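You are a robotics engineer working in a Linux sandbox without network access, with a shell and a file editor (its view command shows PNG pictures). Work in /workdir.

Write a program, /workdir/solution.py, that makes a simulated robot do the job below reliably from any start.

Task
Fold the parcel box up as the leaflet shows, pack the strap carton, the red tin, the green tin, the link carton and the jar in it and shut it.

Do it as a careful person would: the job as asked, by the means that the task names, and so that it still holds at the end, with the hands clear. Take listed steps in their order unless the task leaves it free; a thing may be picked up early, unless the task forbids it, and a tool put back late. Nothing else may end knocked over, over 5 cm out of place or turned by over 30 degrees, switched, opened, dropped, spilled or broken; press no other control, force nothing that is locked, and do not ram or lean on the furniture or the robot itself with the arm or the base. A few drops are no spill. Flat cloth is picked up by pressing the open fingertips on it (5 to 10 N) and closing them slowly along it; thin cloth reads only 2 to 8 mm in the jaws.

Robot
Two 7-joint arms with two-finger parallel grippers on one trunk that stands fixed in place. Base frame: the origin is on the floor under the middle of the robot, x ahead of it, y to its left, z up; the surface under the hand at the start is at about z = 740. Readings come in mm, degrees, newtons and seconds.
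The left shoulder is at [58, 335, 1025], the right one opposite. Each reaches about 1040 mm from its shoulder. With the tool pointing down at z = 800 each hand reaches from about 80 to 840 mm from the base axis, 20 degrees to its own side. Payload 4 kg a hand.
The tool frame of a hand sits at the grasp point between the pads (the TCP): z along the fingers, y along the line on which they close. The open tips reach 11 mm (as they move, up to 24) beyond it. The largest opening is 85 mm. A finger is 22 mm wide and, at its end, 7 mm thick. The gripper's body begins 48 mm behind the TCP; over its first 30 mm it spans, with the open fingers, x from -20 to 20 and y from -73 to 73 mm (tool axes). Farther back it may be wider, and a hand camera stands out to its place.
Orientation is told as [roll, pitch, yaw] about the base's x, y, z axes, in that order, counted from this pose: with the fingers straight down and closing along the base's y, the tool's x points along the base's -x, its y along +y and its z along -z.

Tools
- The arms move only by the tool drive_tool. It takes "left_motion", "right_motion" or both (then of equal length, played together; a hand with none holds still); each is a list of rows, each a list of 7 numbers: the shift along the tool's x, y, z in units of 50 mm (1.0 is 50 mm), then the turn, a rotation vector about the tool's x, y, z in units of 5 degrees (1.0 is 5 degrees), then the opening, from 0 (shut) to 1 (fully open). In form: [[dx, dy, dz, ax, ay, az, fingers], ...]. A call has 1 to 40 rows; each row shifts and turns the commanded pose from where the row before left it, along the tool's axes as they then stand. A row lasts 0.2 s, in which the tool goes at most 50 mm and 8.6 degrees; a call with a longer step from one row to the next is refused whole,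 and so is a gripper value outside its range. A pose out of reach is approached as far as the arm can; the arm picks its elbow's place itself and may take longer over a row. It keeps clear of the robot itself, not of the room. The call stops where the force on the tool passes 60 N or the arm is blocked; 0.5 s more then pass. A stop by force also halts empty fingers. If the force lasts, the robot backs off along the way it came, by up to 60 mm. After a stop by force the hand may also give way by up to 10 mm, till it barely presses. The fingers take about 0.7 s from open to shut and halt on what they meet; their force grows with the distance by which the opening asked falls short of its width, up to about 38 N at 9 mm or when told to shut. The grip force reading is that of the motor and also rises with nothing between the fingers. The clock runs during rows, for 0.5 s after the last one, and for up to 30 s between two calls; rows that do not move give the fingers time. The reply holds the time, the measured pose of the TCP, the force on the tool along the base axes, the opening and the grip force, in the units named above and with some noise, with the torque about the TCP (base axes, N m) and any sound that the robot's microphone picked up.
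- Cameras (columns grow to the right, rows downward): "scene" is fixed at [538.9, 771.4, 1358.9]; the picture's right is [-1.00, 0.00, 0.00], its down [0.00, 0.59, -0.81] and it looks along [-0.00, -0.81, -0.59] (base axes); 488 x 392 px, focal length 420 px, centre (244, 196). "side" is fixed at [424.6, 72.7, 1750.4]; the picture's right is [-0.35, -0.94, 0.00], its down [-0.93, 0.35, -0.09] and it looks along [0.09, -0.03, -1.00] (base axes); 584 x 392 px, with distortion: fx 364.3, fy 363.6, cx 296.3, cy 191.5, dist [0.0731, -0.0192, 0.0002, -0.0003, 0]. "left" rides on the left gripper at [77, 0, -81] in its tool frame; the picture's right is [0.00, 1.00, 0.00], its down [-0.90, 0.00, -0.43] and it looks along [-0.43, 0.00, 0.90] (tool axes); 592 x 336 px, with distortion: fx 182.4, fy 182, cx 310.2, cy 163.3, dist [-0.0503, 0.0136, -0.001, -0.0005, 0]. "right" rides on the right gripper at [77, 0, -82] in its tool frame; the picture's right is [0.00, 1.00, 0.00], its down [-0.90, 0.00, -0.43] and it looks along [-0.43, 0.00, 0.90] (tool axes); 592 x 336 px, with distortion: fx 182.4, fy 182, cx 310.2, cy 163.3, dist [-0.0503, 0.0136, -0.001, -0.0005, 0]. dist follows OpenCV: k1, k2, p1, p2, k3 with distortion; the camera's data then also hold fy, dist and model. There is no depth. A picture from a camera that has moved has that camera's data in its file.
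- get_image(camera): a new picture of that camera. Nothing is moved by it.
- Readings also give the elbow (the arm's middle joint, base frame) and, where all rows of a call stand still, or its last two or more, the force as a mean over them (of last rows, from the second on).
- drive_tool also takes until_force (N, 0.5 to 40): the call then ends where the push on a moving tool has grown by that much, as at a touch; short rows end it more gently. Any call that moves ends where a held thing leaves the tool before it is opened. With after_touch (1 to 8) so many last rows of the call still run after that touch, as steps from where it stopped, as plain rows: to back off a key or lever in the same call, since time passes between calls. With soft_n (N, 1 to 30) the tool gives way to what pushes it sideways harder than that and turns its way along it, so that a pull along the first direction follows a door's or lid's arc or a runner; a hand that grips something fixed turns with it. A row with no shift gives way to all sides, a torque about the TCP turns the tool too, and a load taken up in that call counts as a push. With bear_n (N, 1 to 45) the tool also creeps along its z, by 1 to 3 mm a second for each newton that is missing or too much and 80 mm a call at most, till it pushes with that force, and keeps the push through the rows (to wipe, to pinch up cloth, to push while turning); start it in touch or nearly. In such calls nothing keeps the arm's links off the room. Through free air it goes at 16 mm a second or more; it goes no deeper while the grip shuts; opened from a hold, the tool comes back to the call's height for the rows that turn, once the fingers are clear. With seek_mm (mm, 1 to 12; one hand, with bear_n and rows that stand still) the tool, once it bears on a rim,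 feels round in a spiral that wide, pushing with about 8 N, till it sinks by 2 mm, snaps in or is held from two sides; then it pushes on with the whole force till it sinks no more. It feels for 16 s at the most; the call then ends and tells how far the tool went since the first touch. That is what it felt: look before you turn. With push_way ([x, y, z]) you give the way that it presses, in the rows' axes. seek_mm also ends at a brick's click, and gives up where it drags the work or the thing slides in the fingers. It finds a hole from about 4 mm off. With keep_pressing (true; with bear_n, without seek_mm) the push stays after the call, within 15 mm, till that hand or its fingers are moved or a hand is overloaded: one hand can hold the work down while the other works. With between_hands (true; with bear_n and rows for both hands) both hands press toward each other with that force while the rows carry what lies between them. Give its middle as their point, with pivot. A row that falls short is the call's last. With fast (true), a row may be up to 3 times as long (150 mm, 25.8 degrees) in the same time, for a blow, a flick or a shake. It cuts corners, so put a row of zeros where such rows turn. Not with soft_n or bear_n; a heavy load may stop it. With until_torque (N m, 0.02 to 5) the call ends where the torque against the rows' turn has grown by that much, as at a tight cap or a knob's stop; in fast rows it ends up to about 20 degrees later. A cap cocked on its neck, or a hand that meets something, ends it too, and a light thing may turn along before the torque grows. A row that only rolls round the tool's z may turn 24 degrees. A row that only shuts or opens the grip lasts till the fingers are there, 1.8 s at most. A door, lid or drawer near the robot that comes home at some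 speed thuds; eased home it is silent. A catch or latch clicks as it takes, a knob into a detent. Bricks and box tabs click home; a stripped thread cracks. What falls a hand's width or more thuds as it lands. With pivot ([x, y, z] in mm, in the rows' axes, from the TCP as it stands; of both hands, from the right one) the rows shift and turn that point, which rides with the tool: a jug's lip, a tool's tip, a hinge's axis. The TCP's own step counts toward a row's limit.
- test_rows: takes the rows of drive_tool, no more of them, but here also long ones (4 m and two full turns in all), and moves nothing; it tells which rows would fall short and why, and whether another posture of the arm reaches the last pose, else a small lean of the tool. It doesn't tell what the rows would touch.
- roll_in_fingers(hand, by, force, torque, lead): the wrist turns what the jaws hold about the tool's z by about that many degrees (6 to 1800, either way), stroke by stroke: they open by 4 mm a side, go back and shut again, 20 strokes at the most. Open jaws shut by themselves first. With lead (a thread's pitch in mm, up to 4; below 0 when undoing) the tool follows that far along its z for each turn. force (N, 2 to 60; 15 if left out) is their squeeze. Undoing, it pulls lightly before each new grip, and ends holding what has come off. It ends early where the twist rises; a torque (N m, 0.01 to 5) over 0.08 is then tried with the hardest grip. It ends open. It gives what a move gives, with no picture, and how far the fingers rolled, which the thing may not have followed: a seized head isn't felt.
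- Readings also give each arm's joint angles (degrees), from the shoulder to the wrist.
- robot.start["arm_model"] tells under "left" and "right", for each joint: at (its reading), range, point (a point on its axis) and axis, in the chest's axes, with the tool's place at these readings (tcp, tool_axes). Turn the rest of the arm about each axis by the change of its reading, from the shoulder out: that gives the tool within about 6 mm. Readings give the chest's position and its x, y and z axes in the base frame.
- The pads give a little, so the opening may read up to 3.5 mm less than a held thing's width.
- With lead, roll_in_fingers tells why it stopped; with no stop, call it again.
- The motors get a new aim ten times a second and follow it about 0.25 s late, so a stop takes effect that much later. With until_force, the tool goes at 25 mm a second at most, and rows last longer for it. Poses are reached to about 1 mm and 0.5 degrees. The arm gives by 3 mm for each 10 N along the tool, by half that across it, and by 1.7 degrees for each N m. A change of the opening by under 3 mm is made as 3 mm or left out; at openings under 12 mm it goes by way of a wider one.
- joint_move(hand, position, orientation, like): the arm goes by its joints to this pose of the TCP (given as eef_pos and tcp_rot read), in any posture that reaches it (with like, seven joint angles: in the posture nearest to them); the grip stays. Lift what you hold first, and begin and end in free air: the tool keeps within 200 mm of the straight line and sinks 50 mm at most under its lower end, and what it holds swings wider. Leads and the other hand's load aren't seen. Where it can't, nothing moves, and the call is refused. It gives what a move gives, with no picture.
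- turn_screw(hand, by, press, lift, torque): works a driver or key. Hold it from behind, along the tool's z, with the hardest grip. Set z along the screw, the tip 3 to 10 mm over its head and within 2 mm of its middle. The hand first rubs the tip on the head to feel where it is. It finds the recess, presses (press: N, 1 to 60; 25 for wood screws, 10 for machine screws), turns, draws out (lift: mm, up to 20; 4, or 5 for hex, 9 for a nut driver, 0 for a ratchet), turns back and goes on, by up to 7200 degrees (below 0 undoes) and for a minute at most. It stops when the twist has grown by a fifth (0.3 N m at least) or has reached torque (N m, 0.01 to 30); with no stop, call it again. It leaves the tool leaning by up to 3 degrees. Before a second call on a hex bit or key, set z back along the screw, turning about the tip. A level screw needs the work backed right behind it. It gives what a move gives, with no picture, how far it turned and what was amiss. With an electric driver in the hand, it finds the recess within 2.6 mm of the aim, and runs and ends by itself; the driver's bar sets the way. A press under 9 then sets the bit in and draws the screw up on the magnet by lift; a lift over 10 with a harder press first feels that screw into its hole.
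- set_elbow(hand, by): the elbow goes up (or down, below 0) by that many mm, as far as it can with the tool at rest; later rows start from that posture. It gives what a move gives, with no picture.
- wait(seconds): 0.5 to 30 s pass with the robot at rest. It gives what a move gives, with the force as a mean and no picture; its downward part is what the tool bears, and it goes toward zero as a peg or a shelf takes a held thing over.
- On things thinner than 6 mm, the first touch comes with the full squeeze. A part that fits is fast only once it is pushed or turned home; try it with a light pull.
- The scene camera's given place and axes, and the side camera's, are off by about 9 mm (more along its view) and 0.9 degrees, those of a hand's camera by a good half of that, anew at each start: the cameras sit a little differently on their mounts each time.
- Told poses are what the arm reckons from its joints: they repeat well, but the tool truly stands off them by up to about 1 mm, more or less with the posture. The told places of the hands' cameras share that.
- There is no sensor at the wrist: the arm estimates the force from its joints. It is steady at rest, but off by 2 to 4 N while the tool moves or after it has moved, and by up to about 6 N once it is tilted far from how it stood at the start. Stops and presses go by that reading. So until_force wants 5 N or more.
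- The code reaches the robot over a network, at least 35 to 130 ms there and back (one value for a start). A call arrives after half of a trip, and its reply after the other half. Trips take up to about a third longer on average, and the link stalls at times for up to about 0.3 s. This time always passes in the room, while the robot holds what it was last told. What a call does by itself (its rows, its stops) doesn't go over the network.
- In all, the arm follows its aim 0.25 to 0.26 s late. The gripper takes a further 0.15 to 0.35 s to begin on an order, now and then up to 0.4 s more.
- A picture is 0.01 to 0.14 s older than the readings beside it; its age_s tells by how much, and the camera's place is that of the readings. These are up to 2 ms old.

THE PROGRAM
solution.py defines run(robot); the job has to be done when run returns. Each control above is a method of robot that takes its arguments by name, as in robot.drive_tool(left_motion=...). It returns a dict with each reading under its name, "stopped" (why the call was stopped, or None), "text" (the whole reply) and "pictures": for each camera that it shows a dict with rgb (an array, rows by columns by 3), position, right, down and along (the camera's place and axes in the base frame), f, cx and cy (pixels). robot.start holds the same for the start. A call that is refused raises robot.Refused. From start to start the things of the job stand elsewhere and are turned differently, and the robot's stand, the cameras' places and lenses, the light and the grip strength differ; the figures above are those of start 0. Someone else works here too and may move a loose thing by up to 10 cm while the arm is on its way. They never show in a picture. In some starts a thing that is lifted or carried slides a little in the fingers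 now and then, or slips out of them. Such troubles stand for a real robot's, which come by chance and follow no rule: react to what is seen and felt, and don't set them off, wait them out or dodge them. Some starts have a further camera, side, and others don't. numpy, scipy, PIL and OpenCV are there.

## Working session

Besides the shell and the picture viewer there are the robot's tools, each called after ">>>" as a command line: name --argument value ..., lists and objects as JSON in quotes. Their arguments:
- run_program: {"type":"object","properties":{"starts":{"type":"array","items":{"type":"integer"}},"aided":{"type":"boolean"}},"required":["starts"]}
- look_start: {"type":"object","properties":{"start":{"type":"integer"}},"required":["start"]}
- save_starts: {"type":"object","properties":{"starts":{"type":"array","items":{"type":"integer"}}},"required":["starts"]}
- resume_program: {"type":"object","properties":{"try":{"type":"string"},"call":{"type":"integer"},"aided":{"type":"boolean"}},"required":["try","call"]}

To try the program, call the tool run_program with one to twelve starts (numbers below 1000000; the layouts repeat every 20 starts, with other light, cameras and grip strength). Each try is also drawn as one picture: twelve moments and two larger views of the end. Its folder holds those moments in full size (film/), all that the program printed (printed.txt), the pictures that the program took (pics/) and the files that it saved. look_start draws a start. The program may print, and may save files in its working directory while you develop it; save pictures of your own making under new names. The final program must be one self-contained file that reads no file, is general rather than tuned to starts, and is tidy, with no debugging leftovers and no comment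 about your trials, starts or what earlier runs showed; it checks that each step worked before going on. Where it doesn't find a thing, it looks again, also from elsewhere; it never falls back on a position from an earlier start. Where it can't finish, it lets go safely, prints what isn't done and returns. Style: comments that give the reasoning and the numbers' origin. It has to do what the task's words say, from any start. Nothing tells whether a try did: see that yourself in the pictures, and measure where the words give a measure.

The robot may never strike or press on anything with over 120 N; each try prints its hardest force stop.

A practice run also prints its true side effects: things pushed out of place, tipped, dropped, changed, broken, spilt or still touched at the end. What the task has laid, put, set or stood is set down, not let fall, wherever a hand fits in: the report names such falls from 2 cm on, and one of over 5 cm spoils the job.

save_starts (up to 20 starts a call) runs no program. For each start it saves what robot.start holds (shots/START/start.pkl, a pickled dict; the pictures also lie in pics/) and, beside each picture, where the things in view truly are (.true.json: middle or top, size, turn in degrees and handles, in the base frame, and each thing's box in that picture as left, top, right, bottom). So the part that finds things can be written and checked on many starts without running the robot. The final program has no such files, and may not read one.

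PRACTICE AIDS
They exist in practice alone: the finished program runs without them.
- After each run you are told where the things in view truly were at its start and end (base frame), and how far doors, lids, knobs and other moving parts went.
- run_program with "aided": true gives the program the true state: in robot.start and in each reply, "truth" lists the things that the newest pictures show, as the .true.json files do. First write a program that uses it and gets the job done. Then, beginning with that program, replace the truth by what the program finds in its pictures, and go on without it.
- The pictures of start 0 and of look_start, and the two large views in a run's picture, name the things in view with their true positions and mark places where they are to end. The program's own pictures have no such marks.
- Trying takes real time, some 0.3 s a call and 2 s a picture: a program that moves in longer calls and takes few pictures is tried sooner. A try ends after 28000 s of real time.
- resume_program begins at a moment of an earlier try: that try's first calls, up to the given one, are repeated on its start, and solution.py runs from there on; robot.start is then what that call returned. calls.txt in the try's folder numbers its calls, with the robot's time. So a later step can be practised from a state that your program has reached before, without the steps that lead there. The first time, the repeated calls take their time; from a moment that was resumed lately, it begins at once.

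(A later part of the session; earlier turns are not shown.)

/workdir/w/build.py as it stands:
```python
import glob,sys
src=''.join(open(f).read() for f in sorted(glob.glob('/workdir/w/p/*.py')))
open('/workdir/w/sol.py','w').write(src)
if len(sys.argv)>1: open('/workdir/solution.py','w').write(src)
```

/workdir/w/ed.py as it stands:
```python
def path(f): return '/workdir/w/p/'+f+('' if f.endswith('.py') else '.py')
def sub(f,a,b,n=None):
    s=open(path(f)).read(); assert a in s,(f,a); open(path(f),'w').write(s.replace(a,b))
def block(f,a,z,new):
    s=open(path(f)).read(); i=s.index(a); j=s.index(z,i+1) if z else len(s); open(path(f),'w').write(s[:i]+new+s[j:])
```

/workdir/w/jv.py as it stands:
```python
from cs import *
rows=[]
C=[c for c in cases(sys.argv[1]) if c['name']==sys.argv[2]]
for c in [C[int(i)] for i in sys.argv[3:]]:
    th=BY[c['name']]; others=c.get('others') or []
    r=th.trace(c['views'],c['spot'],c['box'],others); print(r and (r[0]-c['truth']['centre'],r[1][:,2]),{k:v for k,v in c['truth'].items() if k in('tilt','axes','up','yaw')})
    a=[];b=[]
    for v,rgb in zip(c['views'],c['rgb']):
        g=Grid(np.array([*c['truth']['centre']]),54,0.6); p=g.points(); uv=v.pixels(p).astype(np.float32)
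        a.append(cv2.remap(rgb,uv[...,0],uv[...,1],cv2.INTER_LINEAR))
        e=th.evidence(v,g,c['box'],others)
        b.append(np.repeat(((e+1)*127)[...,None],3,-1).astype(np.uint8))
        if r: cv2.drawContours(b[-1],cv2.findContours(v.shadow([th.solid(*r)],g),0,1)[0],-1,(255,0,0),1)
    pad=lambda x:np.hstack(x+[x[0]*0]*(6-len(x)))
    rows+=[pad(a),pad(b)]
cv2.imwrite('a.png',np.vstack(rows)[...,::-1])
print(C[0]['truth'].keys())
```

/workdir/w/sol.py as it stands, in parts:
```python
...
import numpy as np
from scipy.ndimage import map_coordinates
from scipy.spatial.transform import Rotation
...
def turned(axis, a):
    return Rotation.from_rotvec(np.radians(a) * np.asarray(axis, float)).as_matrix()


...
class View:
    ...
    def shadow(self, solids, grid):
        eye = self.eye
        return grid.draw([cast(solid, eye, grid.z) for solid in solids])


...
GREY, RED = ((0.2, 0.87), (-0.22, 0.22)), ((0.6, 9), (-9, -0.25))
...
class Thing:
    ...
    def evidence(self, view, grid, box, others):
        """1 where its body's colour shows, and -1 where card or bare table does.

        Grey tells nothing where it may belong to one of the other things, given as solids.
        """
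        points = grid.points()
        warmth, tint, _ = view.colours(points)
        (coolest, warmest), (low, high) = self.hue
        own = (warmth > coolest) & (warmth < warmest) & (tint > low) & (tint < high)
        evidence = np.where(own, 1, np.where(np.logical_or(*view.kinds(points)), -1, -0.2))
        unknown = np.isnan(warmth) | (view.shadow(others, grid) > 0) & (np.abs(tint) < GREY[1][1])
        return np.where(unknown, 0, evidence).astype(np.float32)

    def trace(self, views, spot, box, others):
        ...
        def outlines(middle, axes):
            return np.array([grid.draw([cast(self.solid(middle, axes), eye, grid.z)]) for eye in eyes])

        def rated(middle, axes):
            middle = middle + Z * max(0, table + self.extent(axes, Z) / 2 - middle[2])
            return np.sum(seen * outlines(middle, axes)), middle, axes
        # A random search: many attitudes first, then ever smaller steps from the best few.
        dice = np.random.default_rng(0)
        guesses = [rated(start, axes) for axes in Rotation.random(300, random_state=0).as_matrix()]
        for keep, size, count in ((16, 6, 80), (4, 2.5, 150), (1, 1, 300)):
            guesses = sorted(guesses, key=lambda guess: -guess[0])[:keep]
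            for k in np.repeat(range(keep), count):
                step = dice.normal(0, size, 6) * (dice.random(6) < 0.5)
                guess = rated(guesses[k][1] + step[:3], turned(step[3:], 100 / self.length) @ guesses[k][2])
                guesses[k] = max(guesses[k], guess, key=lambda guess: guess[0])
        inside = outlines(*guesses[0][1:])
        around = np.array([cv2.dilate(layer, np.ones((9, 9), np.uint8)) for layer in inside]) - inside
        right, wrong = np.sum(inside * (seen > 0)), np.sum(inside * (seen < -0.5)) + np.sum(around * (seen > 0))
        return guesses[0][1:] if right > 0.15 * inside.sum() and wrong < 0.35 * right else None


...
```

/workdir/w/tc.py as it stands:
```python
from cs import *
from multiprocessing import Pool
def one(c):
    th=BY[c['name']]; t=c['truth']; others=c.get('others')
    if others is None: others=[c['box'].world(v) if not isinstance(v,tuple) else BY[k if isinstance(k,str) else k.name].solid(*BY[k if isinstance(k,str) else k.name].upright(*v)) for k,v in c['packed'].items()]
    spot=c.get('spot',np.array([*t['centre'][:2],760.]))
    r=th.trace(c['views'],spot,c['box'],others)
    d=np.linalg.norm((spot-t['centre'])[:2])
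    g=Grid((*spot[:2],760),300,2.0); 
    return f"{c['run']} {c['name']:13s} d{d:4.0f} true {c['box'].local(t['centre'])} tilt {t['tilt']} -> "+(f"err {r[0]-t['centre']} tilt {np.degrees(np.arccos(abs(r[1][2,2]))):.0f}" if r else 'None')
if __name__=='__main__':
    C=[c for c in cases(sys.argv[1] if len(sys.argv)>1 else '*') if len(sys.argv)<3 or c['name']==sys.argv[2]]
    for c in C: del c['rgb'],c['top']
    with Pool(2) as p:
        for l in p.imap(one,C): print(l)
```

View /workdir/w/a.png

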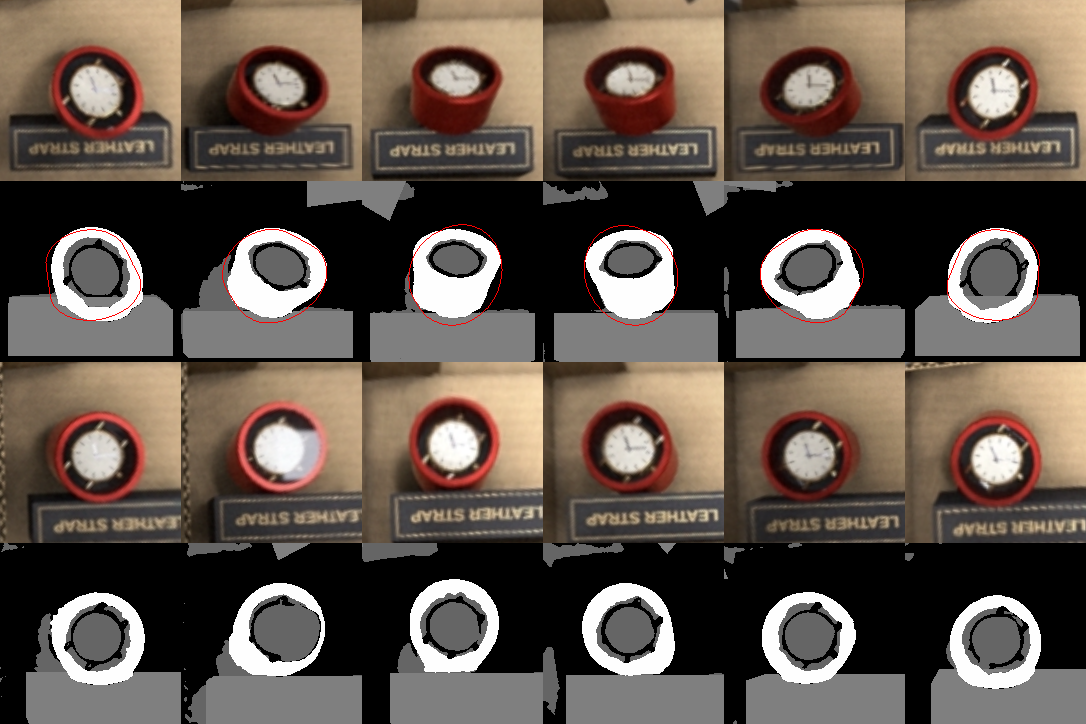

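```bash
cd /workdir/w; python3 - <<'F'
from ed import *
sub('a_model','from scipy.ndimage import map_coordinates','from scipy.ndimage import binary_fill_holes, map_coordinates')
sub('c_things','''        evidence = np.where(own, 1,''','''        if self.hue is not GREY:                     # a tin's dial belongs to it; grey also rims the whole box
            own = binary_fill_holes(own)
        evidence = np.where(own, 1,''')
sub('c_things','''        unknown = np.isnan(warmth) | (view.shadow(others, grid) > 0) & (np.abs(tint) < GREY[1][1])
''','''        unknown = np.isnan(warmth) | (view.shadow(others, grid) > 0) & (np.abs(tint) < GREY[1][1])
''')
block('c_things','''        for keep, size, count in ((16''','''        inside = outlines(''','''        for keep, size, count in ((12, 6, 70), (3, 2.5, 150), (1, 1.2, 300)):
            guesses = sorted(guesses, key=lambda guess: -guess[0])[:keep]
            # From above, the opposite tilt looks nearly the same.
            guesses += [rated(middle, turned(Z, 180) @ axes) for _, middle, axes in guesses]
            for k in np.repeat(range(2 * keep), count):
                step = dice.normal(0, size, 6) * (dice.random(6) < 0.5)
                guess = rated(guesses[k][1] + step[:3], turned(step[3:], 100 / self.length) @ guesses[k][2])
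                guesses[k] = max(guesses[k], guess, key=lambda guess: guess[0])
        lying = max(guesses, key=lambda guess: guess[0])[1:]
''')
sub('c_things','inside = outlines(*guesses[0][1:])','inside = outlines(*lying)')
sub('c_things','return guesses[0][1:] if right','return lying if right')
F
python3 build.py; python3 jv.py '129*' 'red tin' 0 3; (time python3 tc.py '1[12][0236-9]*') 2>&1 | cut -c1-130
```

```text
(array([ 2.6,  0.4, -2.1]), array([-0.4,  0. ,  0.9])) {'yaw': 49.0, 'tilt': 27}
(array([ 2.5, -0. ,  0.6]), array([-0.1,  0.1,  1. ])) {'yaw': 51.0, 'tilt': 0}
dict_keys(['name', 'centre', 'size', 'yaw', 'tilt', 'foot_top_z'])
110_start57 red tin       d   0 true [-47.9 -40.5  46. ] tilt 34 -> err [-1.1  0.3 -1.3] tilt 37
110_start57 green tin     d   0 true [122.  -31.3  25. ] tilt 88 -> err [0.  0.9 0.6] tilt 89
110_start57 link carton   d   0 true [  40.8 -113.7    9. ] tilt 180 -> err [-1.2 -0.1  0.6] tilt 0
110_start57 jar           d   0 true [ 86.2 -24.2  19. ] tilt 88 -> err [-0.5 -0.4  1.3] tilt 89
112_start56 strap carton  d  38 true [-68.   -6.4  35. ] tilt 28 -> err [ 0.9  0.8 -3. ] tilt 28
112_start56 red tin       d  13 true [-33.1 -39.3  46. ] tilt 33 -> err [-0.5  1.7 -0.2] tilt 36
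112_start56 green tin     d   6 true [ 97.9 -40.5  57. ] tilt 2 -> err [0.2 1.1 0.7] tilt 4
112_start56 link carton   d   1 true [ 88.5 -17.1  17. ] tilt 90 -> err [0.6 0.3 3.6] tilt 89
112_start56 link carton   d   4 true [ 53.3 -30.3  17. ] tilt 90 -> err [-0.1  0.4  2.8] tilt 88
112_start56 link carton   d   3 true [ 53.4 -24.   17. ] tilt 90 -> err [0.3 1.2 3.8] tilt 89
112_start56 link carton   d   5 true [ 52.6 -25.9  17. ] tilt 90 -> err [0.6 1.  3.1] tilt 85
113_start56 strap carton  d  35 true [-78.  -25.5  38. ] tilt 32 -> err [-0.1 -0.6 -2.2] tilt 32
113_start56 red tin       d  17 true [-30.9 -10.8  34. ] tilt 0 -> err [-1.6  0.5  0.4] tilt 5
113_start56 green tin     d   4 true [ 88.3 -24.5  28. ] tilt 88 -> err [-0.2 -0.6  0.8] tilt 88
113_start56 green tin     d   4 true [ 88.5 -23.8  28. ] tilt 88 -> err [-0.4 -0.6  0.7] tilt 88
113_start56 green tin     d   2 true [ 88.2 -23.7  28. ] tilt 88 -> err [-0.5 -0.9  0.5] tilt 87
113_start56 green tin     d   5 true [ 87.7 -23.2  28. ] tilt 88 -> err [-0.7 -0.8  1.5] tilt 88
113_start56 green tin     d   3 true [ 88. -23.  28.] tilt 88 -> err [-0.7 -1.2  1.4] tilt 86
126_start56 green tin     d   4 true [ 88.4 -25.5  28. ] tilt 88 -> err [-0.1 -0.5  1.3] tilt 88
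126_start56 green tin     d   2 true [ 54.4 -22.9  15. ] tilt 180 -> err [-0.7  1.8  0.6] tilt 2
126_start56 green tin     d   1 true [ 54.2 -22.8  15. ] tilt 180 -> err [-0.6  1.7  0.6] tilt 1
126_start56 green tin     d   1 true [ 53.9 -22.8  15. ] tilt 180 -> err [-0.9  1.5  0.6] tilt 1
126_start56 green tin     d   1 true [ 54.  -22.9  15. ] tilt 180 -> err [-0.8  1.6  0.4] tilt 0
126_start56 green tin     d   0 true [50.9 30.1 15. ] tilt 180 -> err [0.8 0.5 0.1] tilt 3
126_start56 link carton   d   4 true [ 86.3 -14.5  12. ] tilt 0 -> err [0.5 0.3 3.1] tilt 2
126_start56 link carton   d   2 true [ 85.7 -14.6  12. ] tilt 0 -> err [0.1 0.2 2.4] tilt 3
126_start56 jar           d   5 true [-68.9  -0.3  39. ] tilt 14 -> err [-0.2 -0.3  2. ] tilt 14
127_start56 strap carton  d  33 true [ 33.2 -10.2  12. ] tilt 180 -> err [0.  0.9 2.4] tilt 1
127_start56 strap carton  d  34 true [-41.2 -25.8  12. ] tilt 180 -> err [-0.3  1.7  2.5] tilt 2
127_start56 red tin       d   5 true [-70.1  39.5  28. ] tilt 88 -> err [1.9 1.9 1.1] tilt 82
127_start56 red tin       d   7 true [-46.5  14.6  28. ] tilt 88 -> err [-1.1  0.6  0.9] tilt 88
127_start56 red tin       d  12 true [-46.3  15.1  28. ] tilt 88 -> err [-1.7  0.9  0.2] tilt 90
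127_start56 green tin     d   2 true [124.1 -26.5  25. ] tilt 88 -> err [-0.8  2.3  0.8] tilt 88
127_start56 link carton   d   3 true [ 83.2 -22.   12. ] tilt 0 -> err [-0.1  0.3  3.5] tilt 2
127_start56 link carton   d   5 true [ 68.1 -17.1  12. ] tilt 0 -> err [1.1 1.3 3.5] tilt 3
127_start56 jar           d   3 true [173.3 -12.3  14. ] tilt 180 -> err [0.4 0.2 0.5] tilt 2
127_start56 jar           d   2 true [157.9  64.8  14. ] tilt 180 -> err [0.  1.3 0.3] tilt 1
127_start56 jar           d   3 true [ 1.4 34.  17. ] tilt 180 -> err [-0.3  0.9  1.8] tilt 0
128_start63 red tin       d   1 true [ 40.6 -22.5  15. ] tilt 180 -> err [ 1.4  0.  -2.9] tilt 0
128_start63 red tin       d   1 true [-50.   24.3  15. ] tilt 180 -> err [-0.7  0.6 -2.1] tilt 1
128_start63 green tin     d  10 true [-61.8  47.4  46. ] tilt 19 -> err [-0.9 -0.3  1.4] tilt 16
128_start63 link carton   d   5 true [-49.6 -46.   24. ] tilt 90 -> err [0.7 0.8 1.9] tilt 89
128_start63 jar           d   2 true [-91.4 -30.9  19. ] tilt 88 -> err [-0.3  0.7  1.4] tilt 89
128_start63 jar           d   1 true [-77.2 -25.6  19. ] tilt 88 -> err [-1.2  1.4  1.6] tilt 88
128_start63 jar           d   4 true [-68.6 -21.   19. ] tilt 88 -> err [-0.7  1.6  1.5] tilt 88
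128_start63 jar           d   0 true [-56.9 -16.9  19. ] tilt 88 -> err [-0.2  0.7  1.1] tilt 88
128_start63 jar           d   4 true [-46.4 -13.9  19. ] tilt 88 -> err [-0.7  1.1  2.3] tilt 90
128_start63 jar           d   2 true [-29.7  -9.4  19. ] tilt 88 -> err [-0.8  1.4  2.1] tilt 85
128_start63 jar           d   4 true [-15.3  -4.7  19. ] tilt 88 -> err [-1.3  1.2  3. ] tilt 90
129_start61 strap carton  d  26 true [80.4 -2.3 39. ] tilt 34 -> err [-0.1 -0.3 -1.2] tilt 37
129_start61 red tin       d  18 true [-37.9  11.2  25. ] tilt 27 -> err [ 2.6  0.4 -2.1] tilt 24
129_start61 red tin       d  19 true [-51.6   9.   25. ] tilt 26 -> err [ 1.5  0.8 -1.4] tilt 25
129_start61 red tin       d  19 true [-51.8  11.4  25. ] tilt 26 -> err [ 2.3 -0.  -1.1] tilt 25
129_start61 red tin       d  21 true [-50.7  14.2  15. ] tilt 0 -> err [ 2.5 -0.   0.6] tilt 6
129_start61 red tin       d  15 true [-50.7  14.2  15. ] tilt 0 -> err [ 2.7 -0.3  1.4] tilt 9
129_start61 red tin       d  50 true [-50.7  14.2  15. ] tilt 0 -> err [ 2.4  0.1 -0.1] tilt 2
129_start61 green tin     d  14 true [-68.   -0.2  39. ] tilt 0 -> err [0.6 0.6 0.9] tilt 0
129_start61 link carton   d  14 true [-84.4  -1.7  38. ] tilt 61 -> err [ 0.6 -0.   1.4] tilt 57
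129_start61 link carton   d   4 true [ 52.2 -45.2  12. ] tilt 0 -> err [0.3 0.4 1.9] tilt 1
129_start61 link carton   d   5 true [ 64.7 -33.7  12. ] tilt 0 -> err [1.1 1.6 2.5] tilt 5
129_start61 link carton   d   9 true [ 48.  -31.8  12. ] tilt 0 -> err [0.  0.6 1.8] tilt 6
129_start61 jar           d   6 true [-54.8  52.3  35. ] tilt 32 -> err [0.7 0.7 2.3] tilt 34

real	0m38.150s
user	1m4.495s
sys	0m3.645s
```

View /workdir/w/a.png

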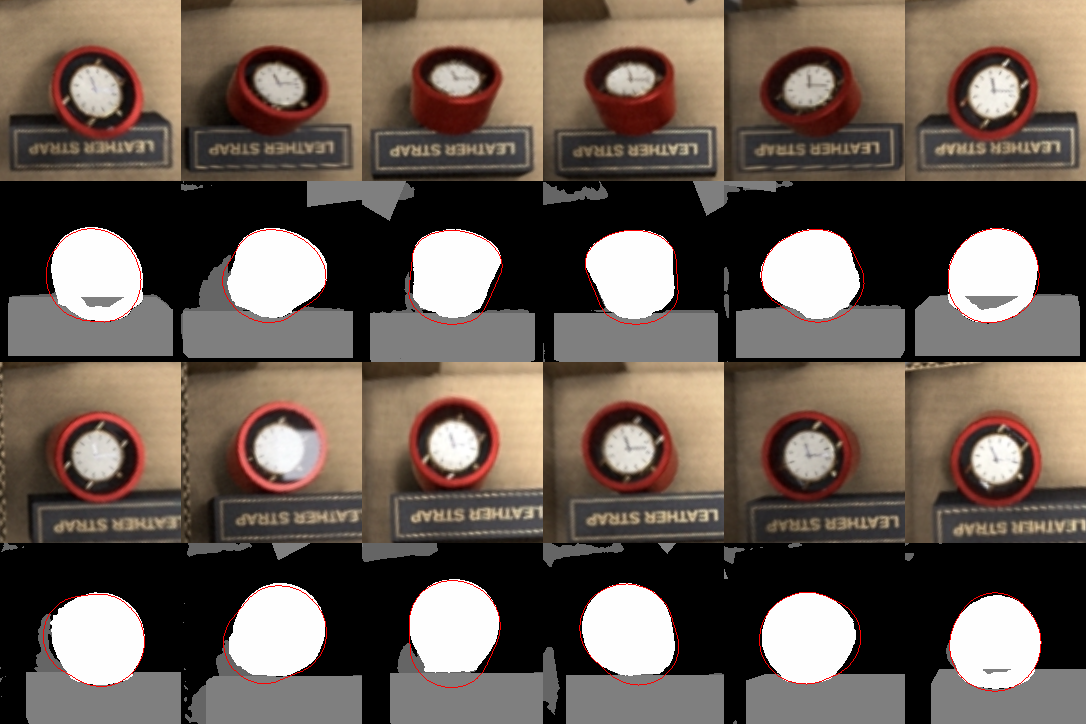

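```bash
cd /workdir/w; rm -rf p_130; cp -r p p_130; ./mk
```

```text
(no output)
```

>>> run_program --starts '[68,69,70,71,72,73,74,75,76,77,78,79]' --aided true

```text
start 68: the program ran to its end; ended at 1182 s after 497 calls; force stops 0; side effects: none; picture: runs/130_start68/film.png
truly, at the start (base frame, mm): parcel box middle [423.0, -93.0, 741.0], turned -55.0 degrees; strap carton middle [392.0, 163.0, 749.0], turned 155.0 degrees; parcel box inside top [424.0, -92.0, 743.0], turned -55.0 degrees; red tin middle [272.0, 211.0, 752.0], turned -159.0 degrees; green tin middle [402.0, -343.0, 752.0], turned -135.0 degrees; link carton middle [627.0, -255.0, 749.0], turned -65.0 degrees; jar middle [266.0, -309.0, 754.0], turned 168.0 degrees; parcel box left back ear middle [423.0, 64.0, 741.0], turned to 0.0 degrees (shut 90.0, open 0.0); parcel box left lid wing middle [502.0, 107.0, 741.0], turned to 0.0 degrees (shut 90.0, open 0.0); parcel box back wall middle [497.0, -40.0, 741.0], turned to -0.0 degrees (shut 90.0, open 0.0); parcel box left side middle [349.0, 12.0, 741.0], turned to 0.0 degrees (shut 90.0, open 0.0); parcel box lid middle [567.0, 9.0, 741.0], turned to -0.0 degrees (shut 90.0, open 0.0); parcel box lid flap middle [634.0, 55.0, 741.0], turned to 0.0 degrees (shut 90.0, open 0.0); parcel box left front ear middle [273.0, -41.0, 741.0], turned to -0.0 degrees (shut 90.0, open 0.0); parcel box front wall middle [349.0, -145.0, 741.0], turned to -0.0 degrees (shut 90.0, open 0.0); parcel box right back ear middle [570.0, -146.0, 741.0], turned to 0.0 degrees (shut 90.0, open 0.0)
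truly, at the end (base frame, mm): parcel box middle [420.0, -23.0, 741.0], turned -91.0 degrees; strap carton middle [397.0, 16.0, 752.0], turned 89.0 degrees; parcel box inside top [422.0, -23.0, 743.0], turned -91.0 degrees; red tin middle [447.0, 25.0, 755.0], turned -130.0 degrees; green tin middle [444.0, -74.0, 755.0], turned -136.0 degrees; link carton middle [389.0, -76.0, 752.0], turned -1.0 degrees; jar middle [453.0, -27.0, 757.0], turned -103.0 degrees; tail strap middle [327.0, 361.0, 759.0], turned -90.0 degrees; deep steel case middle [422.0, 550.0, 768.0], turned -90.0 degrees; sanding block middle [310.0, 490.0, 751.0], turned -10.0 degrees; buckle strap middle [283.0, 363.0, 759.0], turned -90.0 degrees; strap rest middle [305.0, 360.0, 748.0], turned -90.0 degrees; dish middle [430.0, 325.0, 747.0], turned -90.0 degrees; watch leaflet middle [603.0, 530.0, 873.0], turned -90.0 degrees; parcel box right side middle [419.0, -130.0, 763.0], turned to 89.6 degrees (shut 90.0, open 0.0); parcel box right lid wing middle [424.0, -125.0, 766.0], turned to 91.9 degrees (shut 90.0, open 0.0)
truly, parts that move: parcel box left back ear turns from 90 (shut) to 0 (open) degrees: 0 at the start, -33.9 to 145.1 on the way, 89.3 at the end; parcel box left lid wing turns from 90 (shut) to 0 (open) degrees: 0 at the start, 0 to 158.1 on the way, 91.8 at the end; parcel box back wall turns from 90 (shut) to 0 (open) degrees: -0 at the start, -0.2 to 50.2 on the way, 50.2 at the end; parcel box left side turns from 90 (shut) to 0 (open) degrees: 0 at the start, 0 to 148 on the way, 89.6 at the end; parcel box lid turns from 90 (shut) to 0 (open) degrees: -0 at the start, -0.1 to 94.7 on the way, 94.7 at the end; parcel box lid flap turns from 90 (shut) to 0 (open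) degrees: 0 at the start, 0 to 122.4 on the way, 84.9 at the end; parcel box left front ear turns from 90 (shut) to 0 (open) degrees: -0 at the start, -33.9 to 142.1 on the way, 89.5 at the end; parcel box front wall turns from 90 (shut) to 0 (open) degrees: -0 at the start, -0.1 to 91.1 on the way, 89.3 at the end

start 69: the program ran to its end; ended at 1169 s after 490 calls; force stops 0; side effects: none; picture: runs/130_start69/film.png
truly, at the start (base frame, mm): parcel box middle [530.0, -82.0, 741.0], turned -82.0 degrees; strap carton middle [523.0, 156.0, 749.0], turned -24.0 degrees; parcel box inside top [532.0, -81.0, 743.0], turned -82.0 degrees; red tin middle [448.0, 247.0, 752.0], turned 150.0 degrees; green tin middle [567.0, -266.0, 752.0], turned 78.0 degrees; link carton middle [550.0, -365.0, 749.0], turned 2.0 degrees; jar middle [739.0, -259.0, 754.0], turned -162.0 degrees; parcel box left front ear middle [421.0, 33.0, 741.0], turned to -0.0 degrees (shut 90.0, open 0.0); parcel box left side middle [513.0, 45.0, 741.0], turned to 0.0 degrees (shut 90.0, open 0.0); parcel box left back ear middle [602.0, 57.0, 741.0], turned to 0.0 degrees (shut 90.0, open 0.0); parcel box right front ear middle [455.0, -221.0, 741.0], turned to -0.0 degrees (shut 90.0, open 0.0); parcel box front wall middle [440.0, -94.0, 741.0], turned to -0.0 degrees (shut 90.0, open 0.0); parcel box wall top middle [415.0, -97.0, 741.0], turned to -0.0 degrees (shut 90.0, open 0.0); parcel box right side middle [547.0, -209.0, 741.0], turned to 0.0 degrees (shut 90.0, open 0.0); parcel box inner wall middle [391.0, -101.0, 741.0], turned to 0.0 degrees (shut 90.0, open 0.0); parcel box back wall middle [620.0, -69.0, 741.0], turned to -0.0 degrees (shut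 90.0, open 0.0)
truly, at the end (base frame, mm): parcel box middle [430.0, -52.0, 741.0], turned -91.0 degrees; strap carton middle [408.0, -13.0, 752.0], turned -92.0 degrees; parcel box inside top [431.0, -52.0, 743.0], turned -91.0 degrees; red tin middle [455.0, -4.0, 755.0], turned 164.0 degrees; green tin middle [453.0, -104.0, 755.0], turned 77.0 degrees; link carton middle [399.0, -105.0, 752.0], turned -2.0 degrees; jar middle [462.0, -57.0, 757.0], turned -74.0 degrees; buckle strap middle [383.0, 413.0, 759.0], turned -90.0 degrees; tail strap middle [427.0, 411.0, 759.0], turned -90.0 degrees; strap rest middle [405.0, 410.0, 748.0], turned -90.0 degrees; sanding block middle [410.0, 540.0, 751.0], turned -10.0 degrees; dish middle [530.0, 375.0, 747.0], turned -90.0 degrees; parcel box right side middle [427.0, -158.0, 763.0], turned to 89.6 degrees (shut 90.0, open 0.0); parcel box right lid wing middle [432.0, -154.0, 766.0], turned to 90.4 degrees (shut 90.0, open 0.0); watch leaflet middle [703.0, 580.0, 873.0], turned -90.0 degrees; parcel box right front ear middle [362.0, -130.0, 763.0], turned to 89.5 degrees (shut 90.0, open 0.0)
truly, parts that move: parcel box left front ear turns from 90 (shut) to 0 (open) degrees: -0 at the start, -31.5 to 141.5 on the way, 89.5 at the end; parcel box left side turns from 90 (shut) to 0 (open) degrees: 0 at the start, 0 to 147.4 on the way, 89.6 at the end; parcel box left back ear turns from 90 (shut) to 0 (open) degrees: 0 at the start, -31.5 to 142.9 on the way, 89.3 at the end; parcel box right front ear turns from 90 (shut) to 0 (open) degrees: -0 at the start, -28.2 to 144 on the way, 89.5 at the end; parcel box front wall turns from 90 (shut) to 0 (open) degrees: -0 at the start, -0.1 to 90.9 on the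 way, 89.3 at the end; parcel box wall top turns from 90 (shut) to 0 (open) degrees: -0 at the start, -0 to 98.8 on the way, 88.4 at the end; parcel box right side turns from 90 (shut) to 0 (open) degrees: 0 at the start, 0 to 146.7 on the way, 89.6 at the end; parcel box inner wall turns from 90 (shut) to 0 (open) degrees: 0 at the start, 0 to 109.3 on the way, 90.6 at the end

start 70: the program ran to its end; ended at 1200 s after 506 calls; force stops 0; side effects: none; picture: runs/130_start70/film.png
truly, at the start (base frame, mm): parcel box middle [355.0, 38.0, 741.0], turned -120.0 degrees; strap carton middle [539.0, 252.0, 749.0], turned -106.0 degrees; parcel box inside top [356.0, 37.0, 743.0], turned -120.0 degrees; red tin middle [262.0, 233.0, 752.0], turned 27.0 degrees; green tin middle [445.0, -305.0, 752.0], turned 179.0 degrees; link carton middle [365.0, -318.0, 749.0], turned 174.0 degrees; jar middle [378.0, -204.0, 754.0], turned -26.0 degrees; parcel box left side middle [419.0, 149.0, 741.0], turned to 0.0 degrees (shut 90.0, open 0.0); parcel box left back ear middle [496.0, 104.0, 741.0], turned to 0.0 degrees (shut 90.0, open 0.0); parcel box right lid wing middle [451.0, -154.0, 741.0], turned to 0.0 degrees (shut 90.0, open 0.0); parcel box left front ear middle [338.0, 195.0, 741.0], turned to -0.0 degrees (shut 90.0, open 0.0); parcel box left lid wing middle [569.0, 51.0, 741.0], turned to 0.0 degrees (shut 90.0, open 0.0); parcel box right back ear middle [369.0, -118.0, 741.0], turned to 0.0 degrees (shut 90.0, open 0.0); parcel box lid flap middle [577.0, -90.0, 741.0], turned to 0.0 degrees (shut 90.0, open 0.0); parcel box back wall middle [433.0, -7.0, 741.0], turned to -0.0 degrees (shut 90.0, open 0.0); parcel box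 lid middle [507.0, -50.0, 741.0], turned to -0.0 degrees (shut 90.0, open 0.0)
truly, at the end (base frame, mm): parcel box middle [406.0, -8.0, 741.0], turned -88.0 degrees; strap carton middle [382.0, 33.0, 752.0], turned 93.0 degrees; parcel box inside top [408.0, -8.0, 743.0], turned -88.0 degrees; red tin middle [429.0, 42.0, 755.0], turned 60.0 degrees; green tin middle [434.0, -58.0, 755.0], turned -179.0 degrees; link carton middle [383.0, -60.0, 752.0], turned -178.0 degrees; jar middle [439.0, -6.0, 757.0], turned 36.0 degrees; tail strap middle [327.0, 511.0, 759.0], turned -90.0 degrees; dish middle [430.0, 475.0, 747.0], turned -90.0 degrees; buckle strap middle [283.0, 513.0, 759.0], turned -90.0 degrees; strap rest middle [305.0, 510.0, 748.0], turned -90.0 degrees; sanding block middle [310.0, 640.0, 751.0], turned -10.0 degrees; deep steel case middle [422.0, 700.0, 768.0], turned -90.0 degrees; watch leaflet middle [604.0, 680.0, 873.0], turned -90.0 degrees; parcel box right side middle [410.0, -114.0, 763.0], turned to 89.3 degrees (shut 90.0, open 0.0); parcel box right lid wing middle [414.0, -108.0, 767.0], turned to 93.7 degrees (shut 90.0, open 0.0)
truly, parts that move: parcel box left side turns from 90 (shut) to 0 (open) degrees: 0 at the start, 0 to 148.2 on the way, 89.3 at the end; parcel box left back ear turns from 90 (shut) to 0 (open) degrees: 0 at the start, -34.9 to 142.7 on the way, 89.3 at the end; parcel box right lid wing turns from 90 (shut) to 0 (open) degrees: 0 at the start, 0 to 160.5 on the way, 93.7 at the end; parcel box left front ear turns from 90 (shut) to 0 (open) degrees: -0 at the start, -34.9 to 140.7 on the way, 89.5 at the end; parcel box left lid wing turns from 90 (shut) to 0 (open) degrees: 0 at the start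, 0 to 154.5 on the way, 90.1 at the end; parcel box right back ear turns from 90 (shut) to 0 (open) degrees: 0 at the start, -36.8 to 142.5 on the way, 89.3 at the end; parcel box lid flap turns from 90 (shut) to 0 (open) degrees: 0 at the start, 0 to 120.2 on the way, 85.5 at the end; parcel box back wall turns from 90 (shut) to 0 (open) degrees: -0 at the start, -0.2 to 85.5 on the way, 85.5 at the end

start 71: the program ran to its end; ended at 1185 s after 503 calls; force stops 0; side effects: none; picture: runs/130_start71/film.png
truly, at the start (base frame, mm): parcel box middle [403.0, -50.0, 741.0], turned -83.0 degrees; strap carton middle [607.0, 264.0, 749.0], turned -27.0 degrees; parcel box inside top [405.0, -50.0, 743.0], turned -83.0 degrees; red tin middle [355.0, 199.0, 752.0], turned -120.0 degrees; green tin middle [524.0, -319.0, 752.0], turned 33.0 degrees; link carton middle [449.0, -342.0, 749.0], turned 2.0 degrees; jar middle [585.0, -223.0, 754.0], turned 131.0 degrees; parcel box left back ear middle [477.0, 88.0, 741.0], turned to 0.0 degrees (shut 90.0, open 0.0); parcel box left side middle [387.0, 77.0, 741.0], turned to 0.0 degrees (shut 90.0, open 0.0); parcel box right side middle [419.0, -177.0, 741.0], turned to 0.0 degrees (shut 90.0, open 0.0); parcel box right back ear middle [509.0, -165.0, 741.0], turned to 0.0 degrees (shut 90.0, open 0.0); parcel box left lid wing middle [566.0, 90.0, 741.0], turned to 0.0 degrees (shut 90.0, open 0.0); parcel box back wall middle [493.0, -38.0, 741.0], turned to -0.0 degrees (shut 90.0, open 0.0); parcel box right front ear middle [327.0, -188.0, 741.0], turned to 0.0 degrees (shut 90.0, open 0.0); parcel box left front ear middle [295.0, 66.0, 741.0], turned to 0.0 degrees (shut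 90.0, open 0.0); parcel box right lid wing middle [596.0, -144.0, 741.0], turned to 0.0 degrees (shut 90.0, open 0.0)
truly, at the end (base frame, mm): parcel box middle [431.0, 15.0, 741.0], turned -87.0 degrees; parcel box inside top [433.0, 15.0, 743.0], turned -87.0 degrees; red tin middle [454.0, 65.0, 755.0], turned -86.0 degrees; green tin middle [459.0, -33.0, 755.0], turned 37.0 degrees; link carton middle [406.0, -38.0, 752.0], turned 3.0 degrees; jar middle [465.0, 15.0, 757.0], turned -150.0 degrees; tail strap middle [377.0, 461.0, 759.0], turned -90.0 degrees; buckle strap middle [333.0, 463.0, 759.0], turned -90.0 degrees; strap rest middle [355.0, 460.0, 748.0], turned -90.0 degrees; dish middle [480.0, 425.0, 747.0], turned -90.0 degrees; sanding block middle [360.0, 590.0, 751.0], turned -10.0 degrees; deep steel case middle [472.0, 650.0, 768.0], turned -90.0 degrees; watch leaflet middle [653.0, 630.0, 873.0], turned -90.0 degrees; parcel box left side middle [426.0, 122.0, 763.0], turned to 89.5 degrees (shut 90.0, open 0.0); parcel box left lid wing middle [431.0, 117.0, 767.0], turned to 93.0 degrees (shut 90.0, open 0.0); parcel box left front ear middle [361.0, 91.0, 763.0], turned to 89.5 degrees (shut 90.0, open 0.0)
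truly, parts that move: parcel box left back ear turns from 90 (shut) to 0 (open) degrees: 0 at the start, -46.4 to 144.7 on the way, 89.3 at the end; parcel box left side turns from 90 (shut) to 0 (open) degrees: 0 at the start, 0 to 151.2 on the way, 89.5 at the end; parcel box right side turns from 90 (shut) to 0 (open) degrees: 0 at the start, 0 to 149.5 on the way, 91 at the end; parcel box right back ear turns from 90 (shut) to 0 (open) degrees: 0 at the start, -39.8 to 143.3 on the way, 89.4 at the end; parcel box left lid wing turns from 90 (shut) to 0 (open) degrees: 0 at the start, 0 to 159.3 on the way, 93 at the end; parcel box back wall turns from 90 (shut) to 0 (open) degrees: -0 at the start, -0.2 to 87.2 on the way, 87.2 at the end; parcel box right front ear turns from 90 (shut) to 0 (open) degrees: 0 at the start, -39.9 to 144 on the way, 89.6 at the end; parcel box left front ear turns from 90 (shut) to 0 (open) degrees: 0 at the start, -46.5 to 142.8 on the way, 89.5 at the end

start 72: the program ran to its end; ended at 1204 s after 494 calls; force stops 0; side effects: none; picture: runs/130_start72/film.png
truly, at the start (base frame, mm): parcel box middle [468.0, -69.0, 741.0], turned -103.0 degrees; strap carton middle [521.0, 269.0, 749.0], turned -131.0 degrees; parcel box inside top [470.0, -69.0, 743.0], turned -103.0 degrees; red tin middle [356.0, 176.0, 752.0], turned 164.0 degrees; green tin middle [452.0, -285.0, 752.0], turned -26.0 degrees; link carton middle [545.0, -327.0, 749.0], turned 117.0 degrees; jar middle [733.0, -258.0, 754.0], turned 27.0 degrees; parcel box left side middle [498.0, 56.0, 741.0], turned to 0.0 degrees (shut 90.0, open 0.0); parcel box left back ear middle [585.0, 35.0, 741.0], turned to 0.0 degrees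 (shut 90.0, open 0.0); parcel box left front ear middle [407.0, 77.0, 741.0], turned to -0.0 degrees (shut 90.0, open 0.0); parcel box right side middle [439.0, -193.0, 741.0], turned to 0.0 degrees (shut 90.0, open 0.0); parcel box right back ear middle [526.0, -214.0, 741.0], turned to 0.0 degrees (shut 90.0, open 0.0); parcel box left lid wing middle [669.0, 5.0, 741.0], turned to 0.0 degrees (shut 90.0, open 0.0); parcel box right front ear middle [348.0, -172.0, 741.0], turned to -0.0 degrees (shut 90.0, open 0.0); parcel box right lid wing middle [615.0, -225.0, 741.0], turned to 0.0 degrees (shut 90.0, open 0.0); parcel box back wall middle [556.0, -90.0, 741.0], turned to -0.0 degrees (shut 90.0, open 0.0)
truly, at the end (base frame, mm): parcel box middle [427.0, 8.0, 741.0], turned -88.0 degrees; strap carton middle [402.0, 47.0, 752.0], turned 92.0 degrees; parcel box inside top [429.0, 8.0, 743.0], turned -88.0 degrees; red tin middle [450.0, 59.0, 755.0], turned -164.0 degrees; green tin middle [453.0, -41.0, 755.0], turned -24.0 degrees; link carton middle [397.0, -47.0, 752.0], turned -178.0 degrees; jar middle [460.0, 7.0, 757.0], turned 104.0 degrees; buckle strap middle [383.0, 463.0, 759.0], turned -90.0 degrees; tail strap middle [427.0, 461.0, 759.0], turned -90.0 degrees; strap rest middle [405.0, 460.0, 748.0], turned -90.0 degrees; sanding block middle [410.0, 590.0, 751.0], turned -10.0 degrees; dish middle [530.0, 425.0, 747.0], turned -90.0 degrees; deep steel case middle [522.0, 650.0, 768.0], turned -90.0 degrees; parcel box left side middle [423.0, 115.0, 763.0], turned to 89.7 degrees (shut 90.0, open 0.0); parcel box left lid wing middle [428.0, 109.0, 765.0], turned to 94.2 degrees (shut 90.0, open 0.0); watch leaflet middle [703.0, 630.0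, 873.0], turned -90.0 degrees
truly, parts that move: parcel box left side turns from 90 (shut) to 0 (open) degrees: 0 at the start, 0 to 146.6 on the way, 89.7 at the end; parcel box left back ear turns from 90 (shut) to 0 (open) degrees: 0 at the start, -27.9 to 141.4 on the way, 89.3 at the end; parcel box left front ear turns from 90 (shut) to 0 (open) degrees: -0 at the start, -27.9 to 142.2 on the way, 89.5 at the end; parcel box right side turns from 90 (shut) to 0 (open) degrees: 0 at the start, 0 to 148.4 on the way, 89.7 at the end; parcel box right back ear turns from 90 (shut) to 0 (open) degrees: 0 at the start, -35.4 to 143.9 on the way, 89.3 at the end; parcel box left lid wing turns from 90 (shut) to 0 (open) degrees: 0 at the start, 0 to 161.5 on the way, 94.2 at the end; parcel box right front ear turns from 90 (shut) to 0 (open) degrees: -0 at the start, -35.5 to 145.2 on the way, 89.5 at the end; parcel box right lid wing turns from 90 (shut) to 0 (open) degrees: 0 at the start, 0 to 160 on the way, 93.4 at the end

start 73: the program ran to its end; ended at 1220 s after 496 calls; force stops 0; side effects: none; picture: runs/130_start73/film.png
truly, at the start (base frame, mm): parcel box middle [447.0, 91.0, 741.0], turned -106.0 degrees; strap carton middle [429.0, 341.0, 749.0], turned 60.0 degrees; parcel box inside top [449.0, 91.0, 743.0], turned -106.0 degrees; red tin middle [657.0, 237.0, 752.0], turned -70.0 degrees; green tin middle [421.0, -152.0, 752.0], turned 57.0 degrees; link carton middle [337.0, -172.0, 749.0], turned -34.0 degrees; jar middle [465.0, -226.0, 754.0], turned 37.0 degrees; parcel box left side middle [483.0, 215.0, 741.0], turned to 0.0 degrees (shut 90.0, open 0.0); parcel box left back ear middle [569.0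, 189.0, 741.0], turned to 0.0 degrees (shut 90.0, open 0.0); parcel box left front ear middle [393.0, 240.0, 741.0], turned to -0.0 degrees (shut 90.0, open 0.0); parcel box right back ear middle [498.0, -56.0, 741.0], turned to 0.0 degrees (shut 90.0, open 0.0); parcel box right lid wing middle [586.0, -72.0, 741.0], turned to 0.0 degrees (shut 90.0, open 0.0); dish middle [480.0, 475.0, 747.0], turned -90.0 degrees; parcel box left lid wing middle [652.0, 155.0, 741.0], turned to 0.0 degrees (shut 90.0, open 0.0); parcel box right side middle [411.0, -32.0, 741.0], turned to 0.0 degrees (shut 90.0, open 0.0); tail strap middle [377.0, 511.0, 759.0], turned -90.0 degrees
truly, at the end (base frame, mm): parcel box middle [427.0, 24.0, 741.0], turned -88.0 degrees; strap carton middle [402.0, 62.0, 752.0], turned -87.0 degrees; parcel box inside top [429.0, 24.0, 743.0], turned -88.0 degrees; red tin middle [451.0, 76.0, 755.0], turned -53.0 degrees; green tin middle [454.0, -24.0, 755.0], turned 29.0 degrees; link carton middle [403.0, -29.0, 752.0], turned 2.0 degrees; jar middle [463.0, 25.0, 757.0], turned 115.0 degrees; tail strap middle [377.0, 511.0, 759.0], turned -90.0 degrees; buckle strap middle [333.0, 513.0, 759.0], turned -90.0 degrees; strap rest middle [355.0, 510.0, 748.0], turned -90.0 degrees; dish middle [480.0, 475.0, 747.0], turned -90.0 degrees; sanding block middle [360.0, 640.0, 751.0], turned -10.0 degrees; deep steel case middle [472.0, 700.0, 768.0], turned -90.0 degrees; parcel box left side middle [423.0, 130.0, 763.0], turned to 89.6 degrees (shut 90.0, open 0.0); parcel box left lid wing middle [428.0, 125.0, 767.0], turned to 92.0 degrees (shut 90.0, open 0.0); watch leaflet middle [654.0, 680.0, 873.0], turned -90.0 degrees
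truly, parts that move: parcel box left side turns from 90 (shut) to 0 (open) degrees: 0 at the start, 0 to 147.5 on the way, 89.6 at the end; parcel box left back ear turns from 90 (shut) to 0 (open) degrees: 0 at the start, -31.7 to 145.5 on the way, 89.3 at the end; parcel box left front ear turns from 90 (shut) to 0 (open) degrees: -0 at the start, -31.7 to 140.7 on the way, 89.5 at the end; parcel box right back ear turns from 90 (shut) to 0 (open) degrees: 0 at the start, -35.6 to 142.9 on the way, 89.4 at the end; parcel box right lid wing turns from 90 (shut) to 0 (open) degrees: 0 at the start, 0 to 161.6 on the way, 94.3 at the end; parcel box left lid wing turns from 90 (shut) to 0 (open) degrees: 0 at the start, 0 to 157.7 on the way, 92 at the end; parcel box right side turns from 90 (shut) to 0 (open) degrees: 0 at the start, 0 to 148.4 on the way, 90.2 at the end; parcel box back wall turns from 90 (shut) to 0 (open) degrees: -0 at the start, -0.2 to 87.2 on the way, 87.2 at the end

start 74: the program ran to its end; ended at 1186 s after 498 calls; force stops 0; side effects: none; picture: runs/130_start74/film.png
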